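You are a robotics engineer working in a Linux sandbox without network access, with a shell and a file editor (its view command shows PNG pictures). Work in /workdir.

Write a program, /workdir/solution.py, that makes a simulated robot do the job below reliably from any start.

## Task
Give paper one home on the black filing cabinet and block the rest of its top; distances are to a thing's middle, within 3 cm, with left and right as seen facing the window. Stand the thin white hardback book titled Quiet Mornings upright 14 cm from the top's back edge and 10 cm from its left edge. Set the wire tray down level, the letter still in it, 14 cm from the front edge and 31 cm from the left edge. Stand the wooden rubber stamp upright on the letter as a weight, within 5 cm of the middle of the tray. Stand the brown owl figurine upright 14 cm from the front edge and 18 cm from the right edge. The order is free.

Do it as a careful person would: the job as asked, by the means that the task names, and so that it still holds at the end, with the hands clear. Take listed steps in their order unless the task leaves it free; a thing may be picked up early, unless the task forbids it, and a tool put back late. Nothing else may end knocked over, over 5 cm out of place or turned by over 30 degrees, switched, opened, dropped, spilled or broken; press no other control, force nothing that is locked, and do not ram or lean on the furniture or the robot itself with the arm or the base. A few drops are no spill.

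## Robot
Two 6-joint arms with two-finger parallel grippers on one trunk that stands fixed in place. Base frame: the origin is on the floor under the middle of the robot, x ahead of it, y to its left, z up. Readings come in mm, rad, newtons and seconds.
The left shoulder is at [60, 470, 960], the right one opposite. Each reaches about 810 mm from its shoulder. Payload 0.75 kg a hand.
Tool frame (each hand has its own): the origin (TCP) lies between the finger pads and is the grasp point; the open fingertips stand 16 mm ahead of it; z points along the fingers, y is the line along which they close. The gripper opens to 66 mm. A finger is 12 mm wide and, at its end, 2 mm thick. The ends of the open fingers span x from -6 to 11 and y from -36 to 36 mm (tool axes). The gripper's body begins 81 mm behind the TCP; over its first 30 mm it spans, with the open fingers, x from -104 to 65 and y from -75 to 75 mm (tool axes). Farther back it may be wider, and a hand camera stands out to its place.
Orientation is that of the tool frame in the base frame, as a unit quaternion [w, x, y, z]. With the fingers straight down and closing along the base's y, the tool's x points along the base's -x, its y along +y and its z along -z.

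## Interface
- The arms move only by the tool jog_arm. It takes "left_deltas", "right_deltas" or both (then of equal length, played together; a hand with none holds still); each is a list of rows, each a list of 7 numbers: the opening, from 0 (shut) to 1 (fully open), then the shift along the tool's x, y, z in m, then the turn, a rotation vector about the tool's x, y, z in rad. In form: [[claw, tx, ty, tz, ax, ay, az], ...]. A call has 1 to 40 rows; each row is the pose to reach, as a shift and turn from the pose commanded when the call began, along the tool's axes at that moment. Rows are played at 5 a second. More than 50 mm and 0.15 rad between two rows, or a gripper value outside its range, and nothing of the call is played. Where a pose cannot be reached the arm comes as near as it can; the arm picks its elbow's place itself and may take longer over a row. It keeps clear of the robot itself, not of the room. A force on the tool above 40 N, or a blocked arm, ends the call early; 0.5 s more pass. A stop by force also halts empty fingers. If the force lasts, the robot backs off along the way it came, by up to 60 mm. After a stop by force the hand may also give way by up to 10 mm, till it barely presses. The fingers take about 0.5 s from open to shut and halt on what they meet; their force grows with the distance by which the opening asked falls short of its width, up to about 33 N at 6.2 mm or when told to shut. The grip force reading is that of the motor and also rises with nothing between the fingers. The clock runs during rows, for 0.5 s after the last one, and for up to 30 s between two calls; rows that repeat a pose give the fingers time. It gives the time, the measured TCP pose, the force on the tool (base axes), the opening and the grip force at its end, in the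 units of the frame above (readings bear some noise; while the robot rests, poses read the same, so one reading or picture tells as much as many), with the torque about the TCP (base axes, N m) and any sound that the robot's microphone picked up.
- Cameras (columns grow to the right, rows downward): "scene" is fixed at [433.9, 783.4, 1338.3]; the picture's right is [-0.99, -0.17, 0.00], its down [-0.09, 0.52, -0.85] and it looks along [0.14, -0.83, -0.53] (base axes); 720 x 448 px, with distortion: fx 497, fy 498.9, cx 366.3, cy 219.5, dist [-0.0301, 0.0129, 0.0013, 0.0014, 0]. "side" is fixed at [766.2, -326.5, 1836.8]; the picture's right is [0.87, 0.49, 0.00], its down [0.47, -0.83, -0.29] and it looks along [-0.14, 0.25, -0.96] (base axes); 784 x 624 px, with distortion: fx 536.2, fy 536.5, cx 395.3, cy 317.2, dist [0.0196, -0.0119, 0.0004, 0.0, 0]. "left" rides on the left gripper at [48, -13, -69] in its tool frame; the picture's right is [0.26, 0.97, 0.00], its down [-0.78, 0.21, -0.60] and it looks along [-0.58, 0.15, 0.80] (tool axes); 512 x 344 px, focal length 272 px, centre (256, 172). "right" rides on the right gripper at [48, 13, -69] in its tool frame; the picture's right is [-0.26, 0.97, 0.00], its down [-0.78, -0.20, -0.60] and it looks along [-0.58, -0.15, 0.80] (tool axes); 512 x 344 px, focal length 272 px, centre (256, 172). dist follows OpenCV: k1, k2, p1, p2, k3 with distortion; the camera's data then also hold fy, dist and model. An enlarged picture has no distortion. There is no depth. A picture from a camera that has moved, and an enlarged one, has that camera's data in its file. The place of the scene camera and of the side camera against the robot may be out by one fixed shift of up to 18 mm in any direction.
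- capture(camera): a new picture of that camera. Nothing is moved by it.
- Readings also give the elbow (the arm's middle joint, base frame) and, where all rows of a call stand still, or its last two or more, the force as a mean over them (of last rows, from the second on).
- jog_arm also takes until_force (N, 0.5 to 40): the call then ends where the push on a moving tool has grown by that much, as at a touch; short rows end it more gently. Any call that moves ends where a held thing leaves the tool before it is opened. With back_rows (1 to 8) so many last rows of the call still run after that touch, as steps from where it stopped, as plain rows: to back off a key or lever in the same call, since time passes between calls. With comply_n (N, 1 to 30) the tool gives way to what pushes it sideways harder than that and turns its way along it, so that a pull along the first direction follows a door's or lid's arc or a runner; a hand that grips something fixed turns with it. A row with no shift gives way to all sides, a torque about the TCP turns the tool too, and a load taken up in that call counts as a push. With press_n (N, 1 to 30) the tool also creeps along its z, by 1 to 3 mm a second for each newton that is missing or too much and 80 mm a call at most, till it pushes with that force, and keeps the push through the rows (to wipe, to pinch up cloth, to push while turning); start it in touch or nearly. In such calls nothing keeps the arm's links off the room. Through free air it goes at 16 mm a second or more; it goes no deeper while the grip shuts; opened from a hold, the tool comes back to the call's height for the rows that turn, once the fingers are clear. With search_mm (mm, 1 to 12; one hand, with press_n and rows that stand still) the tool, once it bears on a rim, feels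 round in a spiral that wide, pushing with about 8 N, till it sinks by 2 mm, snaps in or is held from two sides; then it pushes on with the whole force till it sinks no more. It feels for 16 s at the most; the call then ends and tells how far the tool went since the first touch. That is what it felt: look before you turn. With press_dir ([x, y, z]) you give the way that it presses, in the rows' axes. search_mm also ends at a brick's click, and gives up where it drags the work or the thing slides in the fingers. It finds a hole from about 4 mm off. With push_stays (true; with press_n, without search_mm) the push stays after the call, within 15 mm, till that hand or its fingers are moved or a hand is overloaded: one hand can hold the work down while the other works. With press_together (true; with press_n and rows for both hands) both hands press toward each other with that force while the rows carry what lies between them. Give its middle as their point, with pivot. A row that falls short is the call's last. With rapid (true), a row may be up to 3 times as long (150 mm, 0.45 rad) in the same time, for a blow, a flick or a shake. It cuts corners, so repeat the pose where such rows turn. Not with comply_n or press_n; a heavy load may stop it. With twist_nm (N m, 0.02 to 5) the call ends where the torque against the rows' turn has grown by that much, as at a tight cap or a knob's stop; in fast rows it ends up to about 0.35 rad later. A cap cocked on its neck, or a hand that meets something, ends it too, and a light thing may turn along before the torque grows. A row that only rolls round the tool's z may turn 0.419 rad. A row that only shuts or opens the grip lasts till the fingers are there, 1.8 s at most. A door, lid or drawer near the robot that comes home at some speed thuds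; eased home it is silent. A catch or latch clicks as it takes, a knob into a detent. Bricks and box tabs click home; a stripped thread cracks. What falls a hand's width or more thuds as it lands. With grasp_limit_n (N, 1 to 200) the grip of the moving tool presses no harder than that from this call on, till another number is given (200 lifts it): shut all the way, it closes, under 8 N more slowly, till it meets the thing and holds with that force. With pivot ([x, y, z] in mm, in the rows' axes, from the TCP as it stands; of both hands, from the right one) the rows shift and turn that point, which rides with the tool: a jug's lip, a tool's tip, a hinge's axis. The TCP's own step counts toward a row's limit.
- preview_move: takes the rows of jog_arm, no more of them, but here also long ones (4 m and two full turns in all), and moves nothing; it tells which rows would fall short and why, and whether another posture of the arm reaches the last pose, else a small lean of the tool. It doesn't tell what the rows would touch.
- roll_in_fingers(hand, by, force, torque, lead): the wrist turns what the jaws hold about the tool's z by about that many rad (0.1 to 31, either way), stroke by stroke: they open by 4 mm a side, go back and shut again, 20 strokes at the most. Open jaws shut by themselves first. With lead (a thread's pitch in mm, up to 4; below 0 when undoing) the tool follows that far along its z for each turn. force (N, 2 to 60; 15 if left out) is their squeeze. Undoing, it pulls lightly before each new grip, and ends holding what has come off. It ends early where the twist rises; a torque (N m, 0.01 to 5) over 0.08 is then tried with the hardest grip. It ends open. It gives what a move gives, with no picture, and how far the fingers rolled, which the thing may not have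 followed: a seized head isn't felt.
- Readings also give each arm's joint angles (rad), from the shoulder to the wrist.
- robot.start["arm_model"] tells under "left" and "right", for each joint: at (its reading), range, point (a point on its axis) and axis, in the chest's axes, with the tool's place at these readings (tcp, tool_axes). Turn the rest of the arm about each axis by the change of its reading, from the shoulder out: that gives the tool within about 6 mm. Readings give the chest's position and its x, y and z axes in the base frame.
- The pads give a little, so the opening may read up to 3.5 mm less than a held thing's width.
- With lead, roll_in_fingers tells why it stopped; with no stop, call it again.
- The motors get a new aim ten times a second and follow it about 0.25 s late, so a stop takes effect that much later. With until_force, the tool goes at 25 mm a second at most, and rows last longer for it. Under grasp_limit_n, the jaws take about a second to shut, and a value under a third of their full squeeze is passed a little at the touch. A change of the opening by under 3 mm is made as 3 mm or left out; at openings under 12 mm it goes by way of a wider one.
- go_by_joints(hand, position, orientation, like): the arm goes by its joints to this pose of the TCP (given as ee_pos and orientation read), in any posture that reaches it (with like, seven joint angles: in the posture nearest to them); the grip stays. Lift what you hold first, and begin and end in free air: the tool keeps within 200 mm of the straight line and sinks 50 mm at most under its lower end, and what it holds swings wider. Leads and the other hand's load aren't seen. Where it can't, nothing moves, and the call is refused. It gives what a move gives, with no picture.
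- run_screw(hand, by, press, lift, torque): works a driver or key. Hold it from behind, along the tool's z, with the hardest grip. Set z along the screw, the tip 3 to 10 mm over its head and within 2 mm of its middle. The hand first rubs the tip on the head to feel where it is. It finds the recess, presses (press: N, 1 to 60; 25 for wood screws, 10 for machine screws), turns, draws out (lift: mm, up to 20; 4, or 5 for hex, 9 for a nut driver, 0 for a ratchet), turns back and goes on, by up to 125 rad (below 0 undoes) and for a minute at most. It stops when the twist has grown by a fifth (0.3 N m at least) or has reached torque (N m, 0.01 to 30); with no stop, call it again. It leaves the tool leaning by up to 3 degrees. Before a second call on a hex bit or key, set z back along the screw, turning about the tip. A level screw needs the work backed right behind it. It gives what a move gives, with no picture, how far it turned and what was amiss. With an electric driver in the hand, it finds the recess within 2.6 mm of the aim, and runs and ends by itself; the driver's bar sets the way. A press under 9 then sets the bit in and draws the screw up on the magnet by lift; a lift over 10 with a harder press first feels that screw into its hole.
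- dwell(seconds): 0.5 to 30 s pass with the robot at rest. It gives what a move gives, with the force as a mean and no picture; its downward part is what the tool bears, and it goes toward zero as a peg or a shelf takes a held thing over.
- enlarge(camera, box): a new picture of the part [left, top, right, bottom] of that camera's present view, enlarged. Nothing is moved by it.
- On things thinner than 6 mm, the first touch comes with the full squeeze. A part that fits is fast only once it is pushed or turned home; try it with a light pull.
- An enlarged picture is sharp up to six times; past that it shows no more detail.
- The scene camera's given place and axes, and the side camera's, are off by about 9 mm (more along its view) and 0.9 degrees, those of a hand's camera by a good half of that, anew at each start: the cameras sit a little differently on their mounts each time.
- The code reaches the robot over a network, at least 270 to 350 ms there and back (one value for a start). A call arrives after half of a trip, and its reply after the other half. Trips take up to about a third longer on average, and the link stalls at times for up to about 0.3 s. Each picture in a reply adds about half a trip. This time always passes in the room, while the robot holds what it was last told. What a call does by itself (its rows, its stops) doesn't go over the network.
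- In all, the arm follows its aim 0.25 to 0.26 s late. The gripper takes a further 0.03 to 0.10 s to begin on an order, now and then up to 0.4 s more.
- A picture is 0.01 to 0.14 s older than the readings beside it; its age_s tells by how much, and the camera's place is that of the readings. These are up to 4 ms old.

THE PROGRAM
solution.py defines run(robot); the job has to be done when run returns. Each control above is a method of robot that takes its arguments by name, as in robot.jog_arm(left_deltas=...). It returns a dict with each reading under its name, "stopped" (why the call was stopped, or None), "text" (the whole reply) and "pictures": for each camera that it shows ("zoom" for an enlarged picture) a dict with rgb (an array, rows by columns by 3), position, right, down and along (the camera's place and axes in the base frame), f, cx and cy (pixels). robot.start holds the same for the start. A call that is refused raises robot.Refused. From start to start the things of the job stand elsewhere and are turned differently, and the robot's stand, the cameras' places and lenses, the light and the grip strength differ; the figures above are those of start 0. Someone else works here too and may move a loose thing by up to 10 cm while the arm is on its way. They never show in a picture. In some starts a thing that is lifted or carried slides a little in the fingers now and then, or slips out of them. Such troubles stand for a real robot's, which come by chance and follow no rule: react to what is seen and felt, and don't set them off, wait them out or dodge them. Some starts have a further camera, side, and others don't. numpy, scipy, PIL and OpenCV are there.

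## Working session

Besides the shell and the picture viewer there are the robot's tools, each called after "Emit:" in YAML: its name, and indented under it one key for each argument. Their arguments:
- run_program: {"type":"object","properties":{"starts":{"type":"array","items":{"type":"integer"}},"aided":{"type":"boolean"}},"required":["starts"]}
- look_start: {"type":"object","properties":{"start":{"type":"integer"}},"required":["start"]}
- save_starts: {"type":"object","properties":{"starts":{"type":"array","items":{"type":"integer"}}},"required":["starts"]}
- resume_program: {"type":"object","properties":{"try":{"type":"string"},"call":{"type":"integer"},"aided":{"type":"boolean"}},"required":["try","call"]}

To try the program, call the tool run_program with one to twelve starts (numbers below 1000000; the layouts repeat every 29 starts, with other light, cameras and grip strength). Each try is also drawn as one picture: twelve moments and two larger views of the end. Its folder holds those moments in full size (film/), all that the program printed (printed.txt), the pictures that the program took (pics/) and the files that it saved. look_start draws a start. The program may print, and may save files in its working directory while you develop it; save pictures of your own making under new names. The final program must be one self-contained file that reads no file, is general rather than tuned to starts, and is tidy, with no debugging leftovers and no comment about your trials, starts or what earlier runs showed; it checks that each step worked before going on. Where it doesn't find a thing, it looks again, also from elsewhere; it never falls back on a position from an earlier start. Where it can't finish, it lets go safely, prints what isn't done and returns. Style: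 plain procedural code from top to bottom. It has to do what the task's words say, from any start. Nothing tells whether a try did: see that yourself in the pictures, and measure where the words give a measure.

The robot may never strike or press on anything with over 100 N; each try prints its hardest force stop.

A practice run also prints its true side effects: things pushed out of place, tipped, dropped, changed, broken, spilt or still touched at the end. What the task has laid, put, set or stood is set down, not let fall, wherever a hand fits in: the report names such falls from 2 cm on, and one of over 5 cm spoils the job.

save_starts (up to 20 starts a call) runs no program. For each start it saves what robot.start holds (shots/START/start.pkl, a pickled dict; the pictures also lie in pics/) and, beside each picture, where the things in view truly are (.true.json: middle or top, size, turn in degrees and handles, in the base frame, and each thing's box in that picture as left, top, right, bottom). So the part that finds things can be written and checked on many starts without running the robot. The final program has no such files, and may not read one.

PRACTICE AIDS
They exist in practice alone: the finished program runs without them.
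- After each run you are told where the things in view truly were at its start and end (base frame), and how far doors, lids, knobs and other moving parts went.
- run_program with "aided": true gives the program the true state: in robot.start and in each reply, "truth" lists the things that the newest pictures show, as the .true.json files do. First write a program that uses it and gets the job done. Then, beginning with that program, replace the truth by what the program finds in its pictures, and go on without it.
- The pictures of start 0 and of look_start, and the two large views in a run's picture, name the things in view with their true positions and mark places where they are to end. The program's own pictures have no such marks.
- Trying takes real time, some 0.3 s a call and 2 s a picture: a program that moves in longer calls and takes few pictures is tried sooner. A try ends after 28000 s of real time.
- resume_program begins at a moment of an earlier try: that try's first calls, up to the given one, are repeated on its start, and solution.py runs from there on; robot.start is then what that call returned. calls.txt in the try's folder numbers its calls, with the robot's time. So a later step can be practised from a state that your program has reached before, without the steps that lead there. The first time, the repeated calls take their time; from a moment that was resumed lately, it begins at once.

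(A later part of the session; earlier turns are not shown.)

```bash
cd /workdir/dev; cat p5.py; cat dbg.py; cat e4.py
```

```text
# ---------------------------------------------------------------- finding the things

# Joint angles from which a hand looks over the cabinet; the same angles give the other arm the mirrored pose.
CALIBRATION_VIEWS = [(0.6, 0.1, 1.2, 0, 1.7, 0.2), (0.62, 0.42, 0.7, 0, 2.1, 0), (0.55, 0.2, 0.8, 0, 1.7, -1.4),
                     (0.7, 0, 1.5, -0.9, 0.8, -2.2)]
OVERVIEWS = [(0.45, 0, 1.3, -0.3, 0.9, -2.7), (0.3, 0.3, 1.0, 0.3, 1.1, -2.9), (0.65, 0.2, 0.8, 0, 1.3, -2.9),
             (0.4, -0.1, 1.1, 0, 1.1, -2.9)]
FURTHER_VIEWS = [(0.15, 0.1, 1.0, 0, 1.35, -2.9), (0.8, 0.3, 0.8, -0.3, 1.3, -2.5), (0.4, 0.35, 0.6, 0, 1.6, -2.9)]
SUPPORT_NEEDED = {"cabinet": 0.5, "letter": 0.75, "tray": 0.6, "book": 0.6, "owl": 0.65, "stamp": 0.65}


def photograph(w, hands=HANDS):
    return [locate(w, develop(w, hand, w.robot.capture(camera=hand)["pictures"][hand])) for hand in hands]


def tour(w, views):
    pics = []
    for q in views:
        travel(w, {hand: np.array(q, float) for hand in HANDS})
        pics += photograph(w)
    return pics


def shown(w, name, pics):
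    """Whether the pictures show the thing where it is taken to be."""
    share, in_view = support(w, name, pics)
    return share > SUPPORT_NEEDED[name] and in_view > 80


def calibrate(w, pics, overviews):
    """Work out the arms' errors and all the things' places from these pictures; tell whether that came out well."""
    w.things = {}
    for arm in w.arms.values():
        arm.errors[:] = 0
    silhouettes = [finger_silhouette(w, [pic for pic in pics if pic.hand == hand]) for hand in HANDS]
    for pic in pics:
        pic.shake[:], pic.edges = 0, {}
        locate(w, pic)
    find_cabinet(w, pics)
    fit(w, pics, ["cabinet"], (14, 12, 10, 8), silhouettes)
    w.things = {}
    search(w, "letter", overviews, AHEAD @ pose(TRAY_FLOOR * UP), (250, 400), 11)
    search(w, "book", overviews, AHEAD, (250, 400), 11)
    w.things["tray"] = pose(-TRAY_FLOOR * UP) @ w.things["letter"]
    fit(w, pics, list(w.things), (14, 12, 10, 8, 6, 5, 4, 3), silhouettes)
    search(w, "cabinet", pics, AHEAD, (100, 200), 5)
    fit(w, pics, list(w.things), (4, 3), silhouettes)
    for name in ("owl", "stamp"):
        search(w, name, overviews, w.things["cabinet"], (250, 400), 5)
    fit(w, pics, list(w.things), (5, 4, 3, 3, 2, 2), silhouettes)
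    return all(shown(w, name, pics) for name in w.things)


def survey(w):
    """Look the cabinet over from several sides, and from further ones if anything stays unclear."""
    if play(w, {hand: [arm.q + part * np.array([0, -0.1, -0.25, 0, 0.25, 0]) for part in eased(8)] for hand, arm in w.arms.items()}):
        raise Trouble("the arms could not rise")
    pics, overviews = tour(w, CALIBRATION_VIEWS), tour(w, OVERVIEWS)
    if not calibrate(w, pics + overviews, overviews):
        overviews += tour(w, FURTHER_VIEWS)
        calibrate(w, pics + overviews, overviews)
    w.lost = {name for name in w.things if not shown(w, name, pics + overviews)}
    if "cabinet" in w.lost:
        raise Trouble("the cabinet's top was not found")


def follow(w, name, pics, extent):
    """Fit a thing where it was last; if it is not there, search this far round. Tell whether it was found."""
    names, before = ["letter", "tray"] if name == "tray" else [name], dict(w.things)
    fit(w, pics, names, (8, 6, 4, 3, 2))
    if not all(shown(w, each, pics) for each in names) and extent:
        for pic in pics:
            pic.shake[:] = 0
            locate(w, pic)
        search(w, names[0], pics, pose(before[names[0]][:3, 3]), (extent, extent), 7)
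        if name == "tray":
            search(w, "tray", pics, pose((*w.things["letter"][:2, 3], TOP_HEIGHT)), (0, 0), 7)
        fit(w, pics, names, (8, 6, 4, 3, 2))
    found = all(shown(w, each, pics) for each in names)
    if not found:
        w.things = before
    return found


def look_around(w):
    """Bring the places of all things up to date."""
    pics, w.lost = [], {"tray", "book", "owl", "stamp"}
    for views in (OVERVIEWS[1:], FURTHER_VIEWS):
        if w.lost:
            pics += tour(w, views)
            w.lost = {name for name in ("tray", "book", "owl", "stamp") if not follow(w, name, pics, 200)}


# ---------------------------------------------------------------- moving the things

BACK_OFF = {"book": 120, "tray": 70, "stamp": 80, "owl": 85}  # from here the hand looks and goes straight in
GRIP_WIDTH = {"book": (14, 27), "tray": (0.3, 14), "stamp": (20, 34), "owl": (38, 62)}
PAD = pose((-3, 0, -4))  # the tool, from the point between the fingers at which things are taken
LIFT = 16.0


def grip_options(w, name, hand, start):
    """The ways to hold a thing with this hand, as (cost, tool pose in the thing's frame)."""
    heading = bearing(w.arms[hand], start[:3, 3]) - yaw_of(start)
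    if name == "book":
        near_end = 0.0 if np.cos(heading) > 0 else np.pi
        return [((65 - depth) + 20 * abs(pitch - 0.45),
                 pose(turn=near_end * UP) @ aim((depth - BOOK_DEPTH / 2, 0, BOOK_HEIGHT - 30), 0, pitch, np.pi))
                for depth in (65, 55, 45, 35, 25) for pitch in np.arange(0.05, 1.0, 0.1)]
    if name == "tray":
        side = 1 if hand == "left" else -1
        return [(40 * lean + 20 * slant,
                 pose((8, side * TRAY_Y, RIM_HEIGHT), (-side * lean, 0, 0)) @ aim((0, 0, 0), 0, np.pi / 2 - slant) @ PAD)
                for lean in np.arange(0, 1.1, 0.1) for slant in np.arange(0, 0.9, 0.1)]
    height, best_pitch = (KNOB_HEIGHT, 1.15) if name == "stamp" else (OWL_HEAD_HEIGHT - 2, 0.75)
    return [(20 * abs(pitch - best_pitch) + 15 * abs(swerve), aim(height * UP, heading + swerve, pitch) @ PAD)
            for pitch in np.arange(0.25, 1.5, 0.1) for swerve in steps_to(0.9, 0.3)]


def best_grip(w, name, hand, places):
    """The cheapest grip that reaches the thing at all these places with room to spare, and its cost."""
    arm, best = w.arms[hand], (np.inf, None)
    for cost, grip in sorted(grip_options(w, name, hand, places[0]), key=lambda option: option[0]):
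        for place, back in [(place, back) for place in places for back in (0, BACK_OFF[name])]:
            tool = place @ grip @ pose((0, 0, -back))
            q = solve(arm, tool) if cost < best[0] else None
            gap = -1 if q is None else room(w, hand, q, w.things | {name: place}, name)
            stretch = length(apply(tool, (0, 0, -200)) - arm.points[1])
            cost += np.inf if gap < 0 else max(0, 15 - gap) + max(0, stretch - 580)
        if cost < best[0]:
            best = (cost, grip)
    return best


def plan(w, name, goal):
    """The pose in which the thing is to end at this point, and for each hand that takes it a grip at its start and end."""
    start = w.things[name]
    if name == "tray":
        end = pose(goal, yaw_of(w.things["cabinet"]) * UP)
        grips = {hand: [best_grip(w, name, hand, [place])[1] for place in (start, end)] for hand in HANDS}
    else:
        choices = []
        for hand in HANDS:
            turn = bearing(w.arms[hand], goal) - bearing(w.arms[hand], start[:3, 3])
            square = wrap(2 * (yaw_of(w.things["cabinet"]) - yaw_of(start))) / 2
            for turn in [square] if name == "book" else [turn, turn - 0.4, turn + 0.4]:
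                end = pose(goal, (yaw_of(start) + turn) * UP)
                cost, grip = best_grip(w, name, hand, [start, end])
                choices.append((cost + 5 * abs(turn), end, {hand: [grip, grip]}))
        _, end, grips = min(choices, key=lambda choice: choice[0])
    if any(grip is None for pair in grips.values() for grip in pair):
        raise Trouble("no hand can reach it")
    return end, grips


def close_in(w, name, goal):
    """Bring the open hands before the thing and see from there that it still stands where it did."""
    for _ in range(3):
        if name in w.lost:
            raise Trouble("it was not found")
        end, grips = plan(w, name, goal)
        expected, back = w.things[name], pose((0, 0, -BACK_OFF[name]))
        travel(w, {hand: solve(w.arms[hand], expected @ pair[0] @ back) for hand, pair in grips.items()})
        if follow(w, name, photograph(w, grips), 0) and length((w.things[name] - expected)[:3, 3]) < 15:
            return end, grips
        look_around(w)
    raise Trouble("it was not where it seemed to be")


def check_hold(w, name, hands):
    narrowest, widest = GRIP_WIDTH[name]
    if not all(narrowest < w.arms[hand].gap < widest for hand in hands):
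        raise Trouble("it is not in the fingers")


def move_thing(w, name, goal):
    """Take a thing, carry it low over the top and set it down with its foot's middle at the goal."""
    end, grips = close_in(w, name, goal)
    start, back = w.things[name], pose((0, 0, -BACK_OFF[name]))
    settle(w, {hand: start @ pair[0] @ back for hand, pair in grips.items()}, 3.0)
    glide(w, {hand: start @ pair[0] for hand, pair in grips.items()})
    settle(w, {hand: start @ pair[0] for hand, pair in grips.items()})
    snap(w, "at")
    set_fingers(w, grips, 0.0)
    snap(w, "shut")
    check_hold(w, name, grips)
    slips = {hand: inv(start @ pair[0]) @ true_tool(w.arms[hand]) for hand, pair in grips.items()}

    def tools(place, part):
        return {hand: place @ blend(*pair, part) @ slips[hand] for hand, pair in grips.items()}

    up = pose(LIFT * UP)
    if name == "stamp" and end[2, 3] > TOP_HEIGHT + 1:
        up = pose((RIM_HEIGHT + LIFT) * UP)
    glide(w, tools(up @ start, 0), 25)
    settle(w, tools(up @ start, 0), 4.0)
    snap(w, "up")
    check_hold(w, name, grips)
    glide(w, tools(up @ end, 1), 50)
    settle(w, tools(up @ end, 1), 4.0)
    snap(w, "over")
    check_hold(w, name, grips)
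    glide(w, tools(pose(-4 * UP) @ end, 1), 25)
    snap(w, "down")
    set_fingers(w, grips, FULL_OPENING, 8)
    if name == "tray":
        w.things["letter"] = end @ inv(start) @ w.things["letter"]
    w.things[name] = end
    glide(w, {hand: true_tool(w.arms[hand]) @ back for hand in grips})
    snap(w, "off")


def goal_of(w, name):
    """Where the task wants a thing's foot."""
    if name == "stamp":
        return np.array([*w.things["tray"][:2, 3], TOP_HEIGHT + TRAY_FLOOR])
    front, back, left, right = -TOP_DEPTH / 2, TOP_DEPTH / 2, TOP_WIDTH / 2, -TOP_WIDTH / 2
    x, y = {"book": (back - 140, left - 100), "tray": (front + 140, left - 310), "owl": (front + 140, right + 180)}[name]
    return apply(w.things["cabinet"], (x, y, 0))


def run(robot):
    w = SimpleNamespace(robot=robot, arms={hand: read_arm(robot.start, hand) for hand in HANDS}, things={}, lost=set())
    note(w, robot.start)
    survey(w)
    for name in ("book", "tray", "stamp", "owl"):
        move_thing(w, name, goal_of(w, name))
        look_around(w)


import pickle, traceback, time as _time
np.set_printoptions(precision=1, suppress=True, linewidth=200)
LOG = open('log.txt', 'w', buffering=1); PICS = []; TRUTH = {}; NOW = {'t': 0, 'n': 0}; SNAP = True
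KEYS = {'book': 'hardback book', 'tray': 'wire letter tray', 'stamp': 'rubber stamp', 'owl': 'owl figurine', 'letter': 'letter'}
def log(*a): print(f"[{NOW['n']} {NOW['t']:.0f}s]", *a, file=LOG)
class Spy:
    def __init__(s, r): s.r = r; s.start = r.start; s.Refused = r.Refused; s.see(r.start)
    def see(s, o):
        NOW['t'] = o.get('t', NOW['t'])
        for t in o.get('truth') or []: TRUTH[t['name'] + ('_t' if 'top' in t else '')] = dict(t, n=NOW['n'])
    def __getattr__(s, k):
        def f(**a):
            o = getattr(s.r, k)(**a); NOW['n'] += 1; s.see(o)
            if o.get('stopped'): log('STOPPED', o['stopped'])
            if 'sound' in o['text'].lower() or 'thud' in o['text'].lower(): log('SOUND', [l for l in o['text'].split('\n') if 'sound' in l.lower() or 'thud' in l.lower()])
            return o
        return f
def tstr(n):
    t = TRUTH.get(KEYS[n])
    if not t: return '-'
    return f"{n}@{t['n']} {np.array(t['centre'])} yaw {t.get('yaw')} z {t.get('foot_top_z')} " + ' '.join(f'{k}={v}' for k, v in t.items() if 'tilt' in k or 'lean' in k)
def snap(w, tag):
    if SNAP: photograph(w)
    log(tag, CUR[0], *[f"{h[0]} {true_tool(a)[:3, 3]} gap {a.gap} F {a.force}" for h, a in w.arms.items() if h in CUR[1]], tstr(CUR[0]))
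CUR = [None, ()]
def _wrap(name, before=None, after=None):
    f = globals()[name]
    def g(*a, **k):
        if before: before(*a, **k)
        r = f(*a, **k)
        if after: after(r, *a, **k)
        return r
    globals()[name] = g
def _pics(r, w, *a):
    for p in r: p.n = NOW['n']; PICS.append(dict(n=NOW['n'], hand=p.hand, rgb=p.rgb, q=p.q, gap=w.arms[p.hand].gap, mount=p.mount, f=p.f, truth=dict(TRUTH), things=dict(w.things), errors=w.arms[p.hand].errors.copy()))
_wrap('photograph', after=_pics)
def _est(w, n): return f"{w.things[n][:3, 3]} {np.degrees(yaw_of(w.things[n])):.1f}"
_wrap('calibrate', after=lambda r, w, pics, o: [log('cal', r, n, _est(w, n), '%.2f %.0f' % support(w, n, pics), tstr(n) if n in KEYS else TRUTH.get('filing cabinet top_t', {}).get('top')) for n in w.things])
_wrap('follow', after=lambda r, w, n, pics, e: log('follow', r, n, e, _est(w, n), '%.2f %.0f' % support(w, n, pics), tstr(n)))
def _plan(r, w, n, g):
    CUR[:] = n, tuple(r[1]); log('plan', n, r[0][:3, 3], {h: (w.things[n] @ p[0])[:3, 2].round(2).tolist() for h, p in r[1].items()})
_wrap('plan', after=_plan)
_wrap('glide', after=lambda r, w, g, *a: log('  glide', *[(true_tool(w.arms[h]) - T)[:3, 3] for h, T in g.items()]))
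_run = run
def run(robot):
    try: _run(Spy(robot))
    except Exception: log(traceback.format_exc()); print(traceback.format_exc()[-300:])
    finally: pickle.dump(dict(start={k: v for k, v in robot.start.items()}, pics=PICS), open('pics.pkl', 'wb'))

def _run(robot):
    D = pickle.load(open('/workdir/runs/008_start2/pics.pkl', 'rb'))
    w = SimpleNamespace(robot=robot, arms={h: read_arm(D['start'], h) for h in HANDS}, things=D['pics'][-1]['things'], lost=set())
    for p in D['pics']: w.arms[p['hand']].errors = p['errors']
    a = w.arms['left']; a.opening = 0
    o = robot.dwell(seconds=0.5); note(w, o); q0 = a.q.copy(); T0 = forward(a, q0)[0]; tot = 0
    np.set_printoptions(precision=3)
    log(o['text']); log(a.q, length(forward(a, q0)[1][4] - a.points[1]))
    for dz in [6] * 10 + [-8] * 9:
        d = T0[:3, :3].T @ UP * dz / 1000; tot += dz
        o = robot.jog_arm(left_deltas=[[0, *(d * k / 2).tolist(), 0, 0, 0] for k in (1, 2, 2)]); note(w, o)
        robot.capture(camera='right')
        log(tot, (forward(a, a.q)[0] - T0)[:3, 3].round(1), a.q - q0, a.force, o['left_torque'], tstr('book')[8:])
        if o['stopped']: break
```

```bash
cd /workdir/dev; cat p2.py; cat p3.py
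```

```text
# ---------------------------------------------------------------- shapes

def block(half_x, half_y, bottom, top):
    return np.array([(i * half_x, j * half_y, z) for i in (-1, 1) for j in (-1, 1) for z in (bottom, top)], float)


def turned(profile):
    """The corners of a round body, from its (radius, height) profile."""
    angles = np.arange(24) * np.pi / 12
    return np.array([(r * np.cos(a), r * np.sin(a), z) for r, z in profile for a in angles])


def spread_along(a, b, spacing):
    """Points spread over a line, each with the stretch of the line that it stands for."""
    count = max(1, round(length(b - a) / spacing))
    return [(a + (k + 0.5) / count * (b - a), (b - a) / count) for k in range(count)]


def solid(pieces, channel, spacing, lowest=-np.inf):
    """A shape of convex pieces that stands out by being higher in this channel of a picture."""
    samples, planes = [], []
    for corners in pieces:
        hull = ConvexHull(corners)
        planes.append(np.unique(hull.equations.round(5), axis=0))
        for face, neighbours in enumerate(hull.neighbors):
            for other in neighbours[neighbours > face]:
                normals = hull.equations[[face, other], :3]
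                a, b = corners[np.intersect1d(hull.simplices[face], hull.simplices[other])]
                if normals[0] @ normals[1] < 0.9999:
                    samples += [(point, step, *normals) for point, step in spread_along(a, b, spacing) if point[2] > lowest]
    points, steps, first, second = np.transpose(samples, (1, 0, 2))
    return SimpleNamespace(points=points, steps=steps, faces=(first, second), planes=planes, channel=channel)


def wirework(lines, spacing):
    """A shape of thin bright wires."""
    samples = [sample for a, b in np.array(lines, float) for sample in spread_along(a, b, spacing)]
    points, steps = np.transpose(samples, (1, 0, 2))
    return SimpleNamespace(points=points, steps=steps, faces=None, planes=[], channel="light")


def finger_corners(gap):
    """The corners of the two fingers in the tool frame."""
    return [np.array([(x, side * (gap / 2 + y), z) for x, y, z in FINGER]) for side in (-1, 1)]


FINGER = [(8.4, -0.15, 16), (-1.2, -0.15, 16), (8.4, 2.5, 16), (-1.2, 2.5, 16),
          (17.6, 7.7, -60), (-29.3, 7.7, -60), (23.1, 37.5, -60), (-29.3, 37.5, -60)]
TOP_HEIGHT, TOP_DEPTH, TOP_WIDTH = 780.0, 510.0, 790.0
BOOK_DEPTH, BOOK_THICKNESS, BOOK_HEIGHT = 160.0, 22.0, 246.0
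TRAY_X, TRAY_Y, RIM_HEIGHT, TRAY_FLOOR = 122.0, 172.5, 75.0, 4.5  # to the middle of the wires; the front is open
KNOB_HEIGHT, KNOB_RADIUS = 63.0, 15.0
OWL_HEAD_HEIGHT = 80.0
SHAPES = {
    "cabinet": solid([block(TOP_DEPTH / 2, TOP_WIDTH / 2, -300, -2)], "dark", 12, -100),
    "book": solid([block(BOOK_DEPTH / 2, BOOK_THICKNESS / 2, 0, BOOK_HEIGHT)], "light", 6),
    "letter": solid([block(108, 139.7, -0.2, 0)], "light", 8),
    "tray": wirework(
        [[(-TRAY_X + 10, y, z), (TRAY_X - 10, y, z)] for y in (-TRAY_Y, TRAY_Y) for z in (TRAY_FLOOR, RIM_HEIGHT)]
        + [[(x, -TRAY_Y + 10, z), (x, TRAY_Y - 10, z)]
           for x, z in ((TRAY_X, RIM_HEIGHT), (TRAY_X, TRAY_FLOOR), (-TRAY_X, TRAY_FLOOR))]
        + [[(x, y, 12), (x, y, RIM_HEIGHT - 8)] for x in (-TRAY_X, -40, 40) for y in (-TRAY_Y, TRAY_Y)], 8),
    "stamp": solid([block(31, 15, 1, 20), turned([(9, 20), (6.5, 50)]),
                    turned([(KNOB_RADIUS * np.sin(a), KNOB_HEIGHT + KNOB_RADIUS * np.cos(a))
                            for a in np.linspace(0.2, 2.7, 9)])], "warm", 4),
    "owl": solid([turned([(26, 0), (26, 7), (19.5, 10)]), turned([(19.5, 10), (30, 36), (27.5, 59), (22.5, 68)]),
                  turned([(22.5, 68), (24.3, 81), (15, 91), (5, 94)])], "warm", 4),
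}
TRAY_SPACE = solid([block(TRAY_X + 15, TRAY_Y + 15, -10, RIM_HEIGHT + 8)], "light", 50)


# ---------------------------------------------------------------- pictures

def develop(w, hand, picture):
    """Prepare a hand camera's picture for measuring."""
    arm = w.arms[hand]
    red, green, blue = cv2.split(cv2.GaussianBlur(np.float32(picture["rgb"]), (0, 0), 0.7))
    light = (red + green + blue) / 3 + 12
    unlit = np.minimum(cv2.morphologyEx(red, cv2.MORPH_OPEN, np.ones((7, 7))), 1.8 * np.percentile(red, 35) + 8)
    return SimpleNamespace(
        hand=hand, q=arm.q, load=gravity_load(arm, arm.q), fingers=finger_corners(arm.gap), rgb=picture["rgb"],
        mount=inv(forward(arm, arm.q)[0]) @ given_camera(picture), shake=np.zeros(6), edges={},
        f=picture["f"], centre=np.array([picture["cx"], picture["cy"]]) - 0.5, size=np.array(light.shape[::-1]),
        channels={"light": light, "dark": -unlit, "warm": red - blue})


def locate(w, pic):
    """Set a picture's tool and camera pose from the arm's calibration, and mask the fingers in it."""
    arm = w.arms[pic.hand]
    tool, pic.points, pic.axes = forward(arm, true_angles(arm, pic.q, pic.load))
    pic.tool = tool @ pose(pic.shake[3:], pic.shake[:3])
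    pic.camera = pic.tool @ pic.mount @ pose(arm.errors[12:], arm.errors[9:12])
    pic.clear = np.zeros(pic.size[::-1], np.uint8)
    pic.clear[3:-3, 3:-3] = 1
    for corners in pic.fingers:
        hull = cv2.convexHull(np.int32(pixels(pic, apply(pic.tool, corners))))
        cv2.fillConvexPoly(pic.clear, hull, 0)
        cv2.polylines(pic.clear, [hull], True, 0, 11)
    return pic


def pixels(pic, points):
    seen = (points - pic.camera[:3, 3]) @ pic.camera[:3, :3]
    return pic.centre + pic.f * seen[..., :2] / np.maximum(seen[..., 2:], 1.0)


def look_up(image, spots, *layer):
    """An image's values at these pixels; those outside it take the value of its border."""
    return image[(*layer, np.clip(spots[..., 1] + 0.5, 0, image.shape[-2] - 1).astype(int),
                  np.clip(spots[..., 0] + 0.5, 0, image.shape[-1] - 1).astype(int))]


def behind(shape, eye, points):
    """Which points the shape hides from the eye; all in the shape's own frame."""
    hidden = np.zeros(len(points), bool)
    for planes in shape.planes:
        height = planes[:, :3] @ eye + planes[:, 3] + 0.6
        rate = (points - eye) @ planes[:, :3].T
        cut = -height / np.where(np.abs(rate) < 1e-9, 1e-9, rate)
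        enter, leave = np.where(rate < 0, cut, 0).max(1), np.where(rate >= 0, cut, 1).min(1)
        hidden |= enter < leave
    return hidden


def outline(shape, T, pic, blockers=()):
    """The visible outline of a shape at pose T: points, inward normals in the picture, and lengths in pixels."""
    eye = apply(inv(T), pic.camera[:3, 3])
    points, steps = shape.points, shape.steps
    inward = np.cross(steps, points - eye)
    if shape.faces:
        facing = [np.sum(normals * (eye - points), axis=1) > 0 for normals in shape.faces]
        chosen = np.flatnonzero(facing[0] != facing[1])
        chosen = chosen[~behind(shape, eye, 2 * points[chosen] - eye)]
        inward *= -np.sign(np.sum(inward * sum(shape.faces), axis=1, keepdims=True))
        points, steps, inward = points[chosen], steps[chosen], inward[chosen]
    points, steps, inward = apply(T, points), steps @ T[:3, :3].T, inward @ T[:3, :3].T
    keep = (points - pic.camera[:3, 3]) @ pic.camera[:3, 2] > 20
    for other, place in blockers:
        keep &= ~behind(other, apply(inv(place), pic.camera[:3, 3]), apply(inv(place), points))
    points, steps, normals = points[keep], steps[keep], inward[keep] @ pic.camera[:3, :2]
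    spans = length(pixels(pic, points + steps / 2) - pixels(pic, points - steps / 2))
    return points, normals / (length(normals)[:, None] + 1e-9), spans


def edge_maps(pic, channel, slack):
    """For 16 directions, how near each pixel is to an edge at which the channel rises that way."""
    if (channel, slack) not in pic.edges:
        image, light = (cv2.GaussianBlur(pic.channels[each], (0, 0), 1.0) for each in (channel, "light"))
        dx, dy = cv2.Sobel(image, cv2.CV_32F, 1, 0) / 8, cv2.Sobel(image, cv2.CV_32F, 0, 1) / 8
        strength, angle = np.minimum(np.hypot(dx, dy) / light / 0.06, 1) ** 2 * pic.clear, np.arctan2(dy, dx)
        maps = []
        for k in range(16):
            near = np.float32(strength * np.clip((np.cos(angle - k * np.pi / 8) - 0.85) / 0.11, 0, 1))
            near = cv2.GaussianBlur(cv2.dilate(near, np.ones((slack, slack))), (0, 0), slack / 3)
            maps.append((near - 0.7 * cv2.blur(near, (61, 61))) * pic.clear)
        pic.edges[channel, slack] = np.array(maps)
    return pic.edges[channel, slack]


def match(pic, shape, T, moves, slack, blockers=()):
    """For each move (in the base frame) of the shape from T: its outline's length on edges, and its length in view."""
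    points, normals, spans = outline(shape, T, pic, blockers)
    stride = len(spans) // 40 + 1
    points, normals, spans = points[::stride], normals[::stride], np.float32(np.minimum(spans[::stride], 8) * stride)
    points = np.float32(np.vstack([points.T, np.ones(len(points))]))
    lens = np.array([[pic.f, 0, pic.centre[0], 0], [0, pic.f, pic.centre[1], 0], [0, 0, 1, 0]]) @ inv(pic.camera)
    directions = np.round(np.arctan2(normals[:, 1], normals[:, 0]) * 8 / np.pi).astype(int) % 16
    lengths = []
    for some in np.array_split(moves, len(moves) // 4000 + 1):
        seen = np.float32(lens @ some) @ points
        spots = np.moveaxis(seen[:, :2] / np.maximum(seen[:, 2:], 1), 1, 2)
        lengths.append([look_up(edge_maps(pic, shape.channel, slack), spots, directions) @ spans, look_up(pic.clear, spots) @ spans])
    return np.hstack(lengths)


def measure(pic, shape, T, reach, blockers=()):
    """Find the edges within reach (pixels) of a shape's outline."""
    points, normals, spans = outline(shape, T, pic, blockers)
    spots = pixels(pic, points)
    keep = look_up(pic.clear, spots) > 0
    points, normals, spans, spots = points[keep], normals[keep], np.minimum(spans[keep], 8), spots[keep]
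    found, shifts, contrast = np.zeros(len(points), bool), np.zeros(len(points)), np.zeros(len(points))
    if len(points):
        distance = np.median(length(points - pic.camera[:3, 3]))
        half = 2 if shape.faces else max(4, round(9 * pic.f / distance))  # half the edge's or wire's width, in half pixels
        offsets = np.arange(-2 * reach - half - 1, 2 * reach + half + 2) / 2
        line = spots[:, None] + offsets[:, None] * normals[:, None]
        across = normals[:, None, ::-1] * [1, -1]
        profile, light = (np.mean([cv2.remap(pic.channels[each], np.float32(line + k * across), None, cv2.INTER_LINEAR,
                                             borderMode=cv2.BORDER_REPLICATE) for k in (-1.5, 0, 1.5)], axis=0)
                          for each in (shape.channel, "light"))
        before, middle, after = profile[:, :-2 * half], profile[:, half:-half], profile[:, 2 * half:]
        rise = after - before if shape.faces else middle - (before + after) / 2 - np.abs(after - before) / 4
        low, peak, high, offsets = rise[:, :-2], rise[:, 1:-1], rise[:, 2:], offsets[half + 1:-half - 1]
        contrasts = peak / light[:, half + 1:-half - 1] * (peak >= np.maximum(low, high))
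        best = np.arange(len(points)), np.argmax(contrasts * np.exp(-0.5 * (offsets / reach) ** 2), axis=1)
        contrast = contrasts[best]
        found = contrast > 0.06
        shifts = offsets[best[1]] + 0.25 * (low - high)[best] / np.minimum((low - 2 * peak + high)[best], -1e-9)
    return SimpleNamespace(
        points=apply(inv(T), points[found]), spots=(spots + shifts[:, None] * normals)[found], normals=normals[found],
        weights=(spans / 8 * np.minimum(contrast / 0.25, 1))[found],
        in_view=spans.sum(), on_edge=spans[found & (np.abs(shifts) < 1.5 + reach / 4)].sum())


def misfit(pic, marks, T):
    """How far (pixels) the marks lie off the outline, and how that changes with a small turn and shift of the shape."""
    points = apply(T, marks.points)
    seen = apply(inv(pic.camera), points)
    slope = np.column_stack([marks.normals, -np.sum(marks.normals * seen[:, :2], axis=1) / seen[:, 2]])
    slope = (slope * pic.f / seen[:, 2:]) @ pic.camera[:3, :3].T
    return np.sum((pixels(pic, points) - marks.spots) * marks.normals, axis=1), np.hstack([np.cross(points, slope), slope])


def screws(axes, points):
    """As columns, the motions (turn, shift of the origin) of turning about these axes through these points."""
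    return np.hstack([axes, np.cross(points, axes)]).T


def slides(axes):
    return np.hstack([np.zeros_like(axes), axes]).T


# ---------------------------------------------------------------- fitting the shapes to the pictures

AHEAD = pose((620, 0, TOP_HEIGHT))  # the middle of the space in which the cabinet is looked for
YAW_RANGE = {"cabinet": 0.06, "book": 1.5, "letter": 0.75, "stamp": 1.5, "owl": 0.0}  # how far to search either way
SHAKE_SPREAD = np.array([0.003] * 3 + [1.2] * 3)  # what the calibration leaves unexplained in one picture


def freedoms(name, T):
    """As columns, the ways in which a thing at rest can lie differently."""
    shifts = slides(np.eye(3)[:3 if name == "letter" else 2])
    return shifts if name == "owl" else np.hstack([shifts, screws(UP[None], T[None, :3, 3])])


def error_motions(pic):
    """As columns, how the camera moves with each of the arm's errors."""
    joints, axes = screws(pic.axes, pic.points), pic.camera[:3, :3].T
    return np.hstack([joints, joints[:, [1, 2, 4]] * pic.load, screws(axes, pic.camera[None, :3, 3]), slides(axes)])


def moved(T, motion):
    """The pose T after a small motion (turn, shift of the origin)."""
    return pose(T[:3, 3] + motion[3:] + np.cross(motion[:3], T[:3, 3]), turn_of(pose(turn=motion[:3]) @ T))


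def blockers_of(w, name):
    """The shapes that may hide a thing's outline, with their poses."""
    shapes = SHAPES | {"tray": TRAY_SPACE} if name == "cabinet" else SHAPES
    return [(shapes[other], T) for other, T in w.things.items() if other not in (name, "cabinet", "letter")]


def fit(w, pics, free, reaches, silhouettes=()):
    """Adjust the free things' poses till their outlines lie on the edges; with silhouettes, the arms' errors too."""
    columns, count = {}, 0
    sizes = [(name, freedoms(name, w.things[name]).shape[1]) for name in free] + [(k, 6) for k in range(len(pics))]
    for key, size in sizes + [(pic.hand, len(ERROR_SPREAD)) for pic in silhouettes]:
        columns[key], count = np.arange(count, count + size), count + size
    for reach in reaches:
        normal, gradient = np.zeros((count, count)), np.zeros(count)

        def add(keys, slopes, misses, weights):
            index = np.concatenate([columns[key] for key in keys])
            normal[np.ix_(index, index)] += slopes.T @ (slopes * weights[:, None])
            gradient[index] += slopes.T @ (misses * weights)

        def add_outline(pic, shape, T, blockers, motions):
            marks = measure(pic, shape, T, reach, blockers)
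            misses, slopes = misfit(pic, marks, T)
            weights = marks.weights / (1 + (misses / (0.3 * reach)) ** 2) / (0.5 + 0.15 * reach) ** 2
            add(motions, slopes @ np.hstack(list(motions.values())), misses, weights)

        for k, pic in enumerate(pics):
            axes = pic.tool[:3, :3].T
            camera = {k: -np.hstack([screws(axes, pic.tool[None, :3, 3]), slides(axes)])}
            if silhouettes:
                camera[pic.hand] = -error_motions(pic)
            for name, T in w.things.items():
                own = {name: freedoms(name, T)} if name in free else {}
                add_outline(pic, SHAPES[name], T, blockers_of(w, name), camera | own)
            add([k], np.eye(6), pic.shake, SHAKE_SPREAD ** -2)
        for pic in silhouettes:
            on_mount = np.arange(len(ERROR_SPREAD)) >= 9
            add_outline(pic, pic.shape, pic.tool, (), {pic.hand: -error_motions(pic) * on_mount})
            add([pic.hand], np.eye(len(ERROR_SPREAD)), w.arms[pic.hand].errors, ERROR_SPREAD ** -2)
        for name in free:
            slopes = freedoms(name, w.things[name])
            add([name], np.eye(slopes.shape[1]), np.zeros(slopes.shape[1]), np.where(slopes[2] > 0, 0.2, 20.0) ** -2)
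        step = -np.linalg.solve(normal, gradient)
        for name in free:
            w.things[name] = moved(w.things[name], freedoms(name, w.things[name]) @ step[columns[name]])
        for pic in silhouettes:
            w.arms[pic.hand].errors += step[columns[pic.hand]]
        for k, pic in enumerate(pics):
            pic.shake += step[columns[k]]
        for pic in [*pics, *silhouettes]:
            locate(w, pic)


def grid(*axes):
    return np.stack(np.meshgrid(*axes, indexing="ij"), axis=-1).reshape(-1, len(axes))


def steps_to(limit, step):
    return np.arange(-int(limit / step), int(limit / step) + 1) * step


def poses(positions, turns):
    """Many poses at once."""
    T = np.tile(np.eye(4), (max(len(positions), len(turns)), 1, 1))
    T[:, :3, :3], T[:, :3, 3] = Rotation.from_rotvec(turns).as_matrix(), positions
    return T


def finger_silhouette(w, pics):
    """One picture of a hand's fingers, which are all that stays dark in all its pictures; sets the camera's shift by it."""
    pic = SimpleNamespace(**vars(pics[0]))
    pic.shape, pic.fingers, pic.shake, pic.edges = solid(pic.fingers, "dark", 1.5, -25), [], np.zeros(6), {}
    light = np.max([each.channels["light"] for each in pics], axis=0)
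    pic.channels = {"light": light, "dark": -light}
    locate(w, pic)
    shifts = grid(*[steps_to(18, 1.5)] * 3)
    scores = match(pic, pic.shape, pic.tool, poses(-shifts @ pic.camera[:3, :3].T, np.zeros((1, 3))), 7)[0]
    w.arms[pic.hand].errors[12:] = shifts[scores.argmax()]
    return locate(w, pic)


def find_cabinet(w, pics):
    """Search at once for the cabinet's top ahead of the robot and for the errors of both wrists."""
    places = poses(grid(steps_to(120, 20), steps_to(180, 20), [0]), np.zeros((1, 3)))
    errors = grid(*[steps_to(0.1, 0.025)] * 3)
    scores = {hand: np.zeros((len(places), len(errors))) for hand in HANDS}
    for pic in pics:
        undo = np.eye(4)
        for axis, point, angles in zip(pic.axes[3:], pic.points[3:], errors.T):
            undo = pose(point) @ poses(np.zeros((1, 3)), -angles[:, None] * axis) @ pose(-point) @ undo
        scores[pic.hand] += match(pic, SHAPES["cabinet"], AHEAD, (undo @ places[:, None]).reshape(-1, 4, 4), 13)[0].reshape(len(places), -1)
    best = sum(score.max(axis=1) for score in scores.values()).argmax()
    w.things["cabinet"] = places[best] @ AHEAD
    for hand, score in scores.items():
        w.arms[hand].errors[3:6] = errors[score[best].argmax()]
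    for pic in pics:
        locate(w, pic)


def search(w, name, pics, middle, extent, slack):
    """Put a thing where, within this extent of the middle, its outline lies best on the pictures' edges."""
    shape, step = SHAPES[name], 0.8 * slack + 1
    fine_yaws = steps_to(min(YAW_RANGE[name], 0.19), step / length(shape.points[:, :2]).max())
    small = poses(*np.hsplit(grid(steps_to(52, step), steps_to(52, step), [0], [0], [0], fine_yaws), 2))
    best = (-np.inf, None)
    for x, y, yaw in grid(steps_to(extent[0] + 50, 100), steps_to(extent[1] + 50, 100), steps_to(YAW_RANGE[name], 0.35)):
        T = middle @ pose((x, y, 0), (0, 0, yaw))
        moves = pose(T[:3, 3]) @ small @ pose(-T[:3, 3])
        on_edge, in_view = sum(match(pic, shape, T, moves, slack, blockers_of(w, name)) for pic in pics)
        scores = on_edge / np.sqrt(in_view + 100)
        twin = {"owl": "stamp", "stamp": "owl"}.get(name)
        if twin in w.things:
            scores[length((moves @ T - w.things[twin])[:, :2, 3]) < 45] = -1
        if scores.max() > best[0]:
            best = (scores.max(), moves[scores.argmax()] @ T)
    w.things[name] = best[1]
    return best[0]


def support(w, name, pics):
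    """The share of a thing's visible outline that lies on edges, and that outline's length in pixels."""
    marks = [measure(pic, SHAPES[name], w.things[name], 3, blockers_of(w, name)) for pic in pics]
    in_view = sum(each.in_view for each in marks)
    return sum(each.on_edge for each in marks) / (in_view + 1), in_view
```

```bash
cd /workdir; cat runs/008_start2/log.txt; echo; cat runs/009_start2/log.txt | cut -c1-260; cat dev/load.py; cat dev/t7.py; ls runs/008_start2
```

```text
[25 40s] cal True letter [ 478.2 -118.5  786.6] 0.9 1.00 5204 letter@19 [ 478. -115.  784.] yaw None z None 
[25 40s] cal True book [683.2 126.2 780. ] 0.1 0.87 4418 book@25 [683. 129. 903.] yaw -90.0 z [780.0, 1026.0] tilt=0
[25 40s] cal True tray [ 481.6 -117.9  780. ] 0.9 0.95 10503 tray@25 [ 481. -116.  818.] yaw -89.0 z [779.0, 858.0] tilt=0
[25 40s] cal True cabinet [589.8 -47.4 780. ] -0.1 0.65 5626 [590.0, -45.0, 780.0]
[25 40s] cal True owl [ 785.4 -351.2  780. ] -0.0 0.96 1058 owl@25 [ 783. -346.  831.] yaw -18.0 z [780.0, 882.0] tilt=0
[25 40s] cal True stamp [358.  290.1 780. ] 70.0 0.99 312 stamp@25 [359. 293. 819.] yaw -111.0 z [780.0, 858.0] tilt=0
[25 40s] plan book [705.2 247.5 780. ] {'left': [0.94, 0.0, -0.34]}
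[27 68s] follow True book 0 [683.9 126.5 780. ] -0.0 0.91 533 book@27 [683. 129. 903.] yaw -90.0 z [780.0, 1026.0] tilt=0
[28 73s]   glide [-0.8 -2.2 -4. ]
[29 75s]   glide [ 0.5 -1.  -4.7]
[30 76s]   glide [ 1.7  1.9 -3.7]
[31 77s]   glide [-1.2 -0.  -2.3]
[33 77s] at book l [667.7 126.5 993.7] gap 66.0 F [ 6.7 -3.1 -6.5] book@33 [684. 129. 903.] yaw -90.0 z [780.0, 1026.0] tilt=0
[36 81s] shut book l [667.  125.5 995.6] gap 21.8 F [ 8.  -6.  -0.2] book@36 [684. 129. 903.] yaw -90.0 z [780.0, 1026.0] tilt=0
[37 84s]   glide [ -0.7  -0.3 -14.6]
[38 86s]   glide [ 0.2 -0.5 -9.4]
[39 87s]   glide [ 0.6 -0.3 -6.5]
[40 89s] STOPPED stopped in row 3 (left hand): the force on the tool passed its limit at 40 N (the readings are from after the stop); the commanded pose is now the measured one
[40 89s] Traceback (most recent call last):
  File "solution.py", line 921, in run
    try: _run(Spy(robot))
         ~~~~^^^^^^^^^^^^
  File "solution.py", line 872, in run
    move_thing(w, name, goal_of(w, name))
    ~~~~~~~~~~^^^^^^^^^^^^^^^^^^^^^^^^^^^
  File "solution.py", line 841, in move_thing
    settle(w, tools(up @ start, 0), 4.0)
    ~~~~~~^^^^^^^^^^^^^^^^^^^^^^^^^^^^^^
  File "solution.py", line 632, in settle
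    glide(w, goals)
    ~~~~~^^^^^^^^^^
  File "solution.py", line 905, in g
    r = f(*a, **k)
  File "solution.py", line 625, in glide
    raise Trouble(f"the arm was stopped ({stopped})")
<run_path>.Trouble: the arm was stopped (stopped in row 3 (left hand): the force on the tool passed its limit at 40 N (the readings are from after the stop); the commanded pose is now the measured one)


[1 84s] t: 83.5
left_ee_pos: [661.5, 112.5, 1001.5]
left_orientation: [-0.017, 0.811, -0.054, 0.582]
left_wrist_force: [7.9, -4.6, 0.4]
left_mean force: [7.77, -5.32, -0.65]
left_torque: [0.01, -0.18, -0.37]
left_opening: 21.8
left_grasp_force: 22.1
left_joint angles: [0.705, 0.761, 0.0, 1.049, -1.342, 0.648, -1.703]
left_elbow: [250.0, 308.1, 1136.1]
right_ee_pos: [474.8, -296.7, 1329.3]
right_orientation: [-0.158, 0.862, 0.064, 0.478]
right_wrist_force: [2.6, 1.1, 1.5]
right_mean force: [2.96, 1.31, 2.18]
right_torque: [0.01, 0.06, 0.01]
right_opening: 66.0
right_grasp_force: 0.0
right_joint angles: [0.396, -0.119, 0.0, 1.115, -0.003, 1.087, -2.896]
right_elbow: [82.0, -461.0, 1265.0]
chest position: [0.2, -0.1, 960.1]
chest axes: [[1.0, 0.0, -0.0001], [0.0, 1.0, 0.0], [0.0001, 0.0, 1.0]]
[1 84s] [ 0.705  0.761  1.049 -1.342  0.648 -1.703] 551.5552805283164
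[3 85s] 6 [-0.4 -0.2  1. ] [ 0.    -0.002 -0.004  0.019  0.001 -0.023] [-3.6  3.8 -3.3] [-0.17, -0.27, -0.41] 683. 129. 903.] yaw -90.0 z [780.0, 1026.0] tilt=0
[5 87s] 12 [-0.6  0.1  1.2] [ 0.    -0.002 -0.011  0.043  0.006 -0.049] [-5.2  5.1 -5.3] [-0.1, -0.14, -0.41] 682. 129. 904.] yaw -90.0 z [780.0, 1027.0] tilt=0
[7 89s] 18 [-0.7  0.4  3.8] [ 0.    -0.004 -0.019  0.063  0.012 -0.075] [ -4.6   5.9 -12.1] [-0.05, -0.06, -0.4] 682. 129. 906.] yaw -90.0 z [782.0, 1030.0] tilt=1
[9 91s] 24 [-0.2  0.   8.3] [ 0.    -0.005 -0.033  0.082  0.017 -0.1  ] [ -3.3   4.5 -11.4] [-0.08, -0.08, -0.39] 682. 129. 910.] yaw -90.0 z [786.0, 1034.0] tilt=1
[11 93s] 30 [-1.1 -0.8  8.6] [ 0.002 -0.005 -0.038  0.098  0.022 -0.119] [ -1.8   2.6 -13.8] [-0.05, -0.09, -0.37] [681. 129. 911.] yaw -90.0 z [787.0, 1036.0] tilt=1
[13 95s] 36 [-0.6 -1.4 14.3] [ 0.002 -0.007 -0.054  0.12   0.027 -0.149] [ -1.4   1.5 -13.5] [-0.04, -0.1, -0.36] [681. 128. 917.] yaw -90.0 z [792.0, 1041.0] tilt=1
[15 97s] 42 [-0.5 -1.3 18.6] [ 0.002 -0.009 -0.066  0.139  0.034 -0.173] [  1.1   1.2 -14.8] [-0.05, -0.1, -0.38] [681. 128. 920.] yaw -90.0 z [796.0, 1045.0] tilt=1
[17 100s] 48 [-0.1 -1.4 24.9] [ 0.002 -0.011 -0.084  0.162  0.043 -0.203] [  0.7   1.8 -14.5] [-0.06, -0.11, -0.38] [681. 127. 927.] yaw -90.0 z [802.0, 1051.0] tilt=2
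[19 102s] 54 [ 0.  -1.7 28.6] [ 0.002 -0.012 -0.096  0.18   0.048 -0.226] [  1.8  -0.5 -15. ] [-0.06, -0.11, -0.36] [681. 127. 931.] yaw -90.0 z [806.0, 1056.0] tilt=2
[21 104s] 60 [ 0.8 -2.4 38.3] [ 0.002 -0.014 -0.122  0.204  0.057 -0.257] [ -0.8   1.8 -14. ] [-0.04, -0.13, -0.38] [682. 126. 940.] yaw -90.0 z [815.0, 1065.0] tilt=1
[23 106s] 52 [ 1.2 -1.7 39.8] [ 0.002 -0.016 -0.117  0.185  0.055 -0.229] [ 21.  -19.1  -5.7] [0.08, 0.23, 0.45] [683. 126. 941.] yaw -90.0 z [816.0, 1065.0] tilt=1
[25 108s] 44 [ 0.8 -1.3 35.3] [ 0.002 -0.017 -0.098  0.16   0.047 -0.196] [ 15.4 -15.6  -5.9] [0.12, 0.2, 0.45] [683. 126. 937.] yaw -90.0 z [813.0, 1061.0] tilt=0
[27 110s] 36 [ 0.6 -0.7 30.9] [ 0.002 -0.017 -0.08   0.132  0.04  -0.161] [ 19.4 -18.1  -2.9] [0.11, 0.27, 0.45] [684. 126. 933.] yaw -90.0 z [810.0, 1056.0] tilt=0
[29 112s] 28 [ 0.4 -0.8 29.2] [ 0.002 -0.019 -0.066  0.108  0.031 -0.128] [ 16.4 -15.3  -1.7] [0.07, 0.24, 0.47] [684. 126. 930.] yaw -90.0 z [807.0, 1054.0] tilt=1
[31 114s] 20 [-0.1 -0.7 24.3] [ 0.002 -0.019 -0.047  0.08   0.022 -0.093] [ 14.1 -13.8  -2.3] [0.06, 0.22, 0.51] [685. 126. 926.] yaw -90.0 z [802.0, 1050.0] tilt=1
[33 116s] 12 [-0.3 -0.3 21.4] [ 0.002 -0.019 -0.033  0.052  0.017 -0.06 ] [ 11.  -10.2  -0.1] [0.06, 0.22, 0.5] [685. 127. 924.] yaw -90.0 z [799.0, 1048.0] tilt=1
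[35 118s] 4 [-0.5  0.1 18.4] [ 0.002 -0.019 -0.019  0.026  0.012 -0.027] [ 8.  -8.3  0.5] [0.04, 0.22, 0.46] [686. 127. 921.] yaw -90.0 z [796.0, 1046.0] tilt=2
[37 120s] -4 [-0.6 -0.3 15.1] [ 0.002 -0.017 -0.009  0.005  0.006  0.001] [ 1.2 -1.   0.9] [0.09, 0.19, 0.5] [686. 127. 918.] yaw -90.0 z [793.0, 1043.0] tilt=2
[39 122s] -12 [-1.1  0.1 10.5] [ 0.002 -0.016  0.009 -0.03   0.     0.043] [ 4.7 -3.5  2.5] [0.06, 0.22, 0.49] [686. 127. 912.] yaw -90.0 z [787.0, 1038.0] tilt=2
import pickle,glob,sys,time; sys.path.append('..')
from mont import mont
for f in ('p1.py','p2.py','p3.py','p4.py','p5.py'):
    try: exec(compile(open('/workdir/dev/'+f).read(),f,'exec'))
    except FileNotFoundError: pass
np.set_printoptions(precision=2,suppress=True,linewidth=170)
def truthd(L): return {t['name']+('_t' if 'top' in t else ''):t for t in L}
def truthposes(L):
    T=truthd(L); o={}
    for n,k,dy in (('book','hardback book',90),('tray','wire letter tray',90),('stamp','rubber stamp',0),('owl','owl figurine',0)):
        if k in T: o[n]=pose([*T[k]['centre'][:2],T[k]['foot_top_z'][0] if T[k]['foot_top_z'][0]>781 else 780],[0,0,np.radians(T[k]['yaw']+dy)])
    if 'filing cabinet top_t' in T: o['cabinet']=pose(T['filing cabinet top_t']['top'])
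    if 'letter' in T:
        c=np.array(T['letter']['own_corners']); d=c[1]-c[0]+c[2]-c[3]; o['letter']=pose(c.mean(0)+[0,0,.3],[0,0,np.arctan2(d[1],d[0])])
    return o
def loadrun(r,skip=(5,)):
    D=pickle.load(open(r+'/log.pkl','rb')); w=SimpleNamespace(arms={h:read_arm(D['start'],h) for h in HANDS},things={}); pics=[]
    TR=list(D['start']['truth'])
    for e in D['log']:
        if e['tag'] in skip: continue
        a=w.arms[e['cam']]; a.q=e['q']; a.gap=e['gap']; p=locate(w,develop(w,e['cam'],e['pic'])); p.tag=e['tag']; pics.append(p); TR+=e['truth']
    return w,pics,truthposes(TR)
def overlay(pic,items,s=1,mask=False):
    im=cv2.resize(pic.rgb[...,::-1].copy(),None,fx=s,fy=s,interpolation=cv2.INTER_CUBIC)
    if mask: im[cv2.resize(pic.clear,None,fx=s,fy=s)==0]//=2; im[cv2.resize(pic.clear,None,fx=s,fy=s)==0]+=np.uint8([40,0,40])
    for sh,T in items:
        P,N,S=outline(sh,T,pic)
        for u,n in zip(pixels(pic,P),N):
            if np.abs(u).max()<3000:
                a=(u+.5)*s-.5; cv2.circle(im,tuple(np.int32(a*16).tolist()),11,(0,255,0),-1,cv2.LINE_AA,4)
                if mask: cv2.line(im,tuple(np.int32(a).tolist()),tuple(np.int32(a+n*4).tolist()),(0,0,255))
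    return im
from load import *
L=pickle.load(open('layouts.pkl','rb'))
def desc(T):
    a=T[:3,2]; return f"h{np.degrees(np.arctan2(a[1],a[0])):.0f}p{np.degrees(np.arcsin(-a[2])):.0f}"
for s,l in L.items():
    t=time.time(); w=SimpleNamespace(arms={h:read_arm(l['st'],h) for h in HANDS},things=dict(l['T']),lost=set()); o=f"{s} "
    for n in("book","tray","stamp","owl"):
        try:
            end,g=plan(w,n,goal_of(w,n)); st=w.things[n]
            for h,p in g.items():
                r=[room(w,h,solve(w.arms[h],P@G),w.things|{n:P},n) for P,G in zip((st,end),p)]
                o+=f"| {n[:2]} {h[0]} {desc(st@p[0])} {desc(end@p[1])} r{r[0]:.0f},{r[1]:.0f} "+(f"d{80+p[0][0,3]:.0f} " if n=='book' else '')
            w.things[n]=end
        except Trouble as e: o+=f'| {n} FAIL '
    print(o,round(time.time()-t))
calls.txt
film
film.png
log.txt
pics
pics.pkl
printed.txt
solution.py
```

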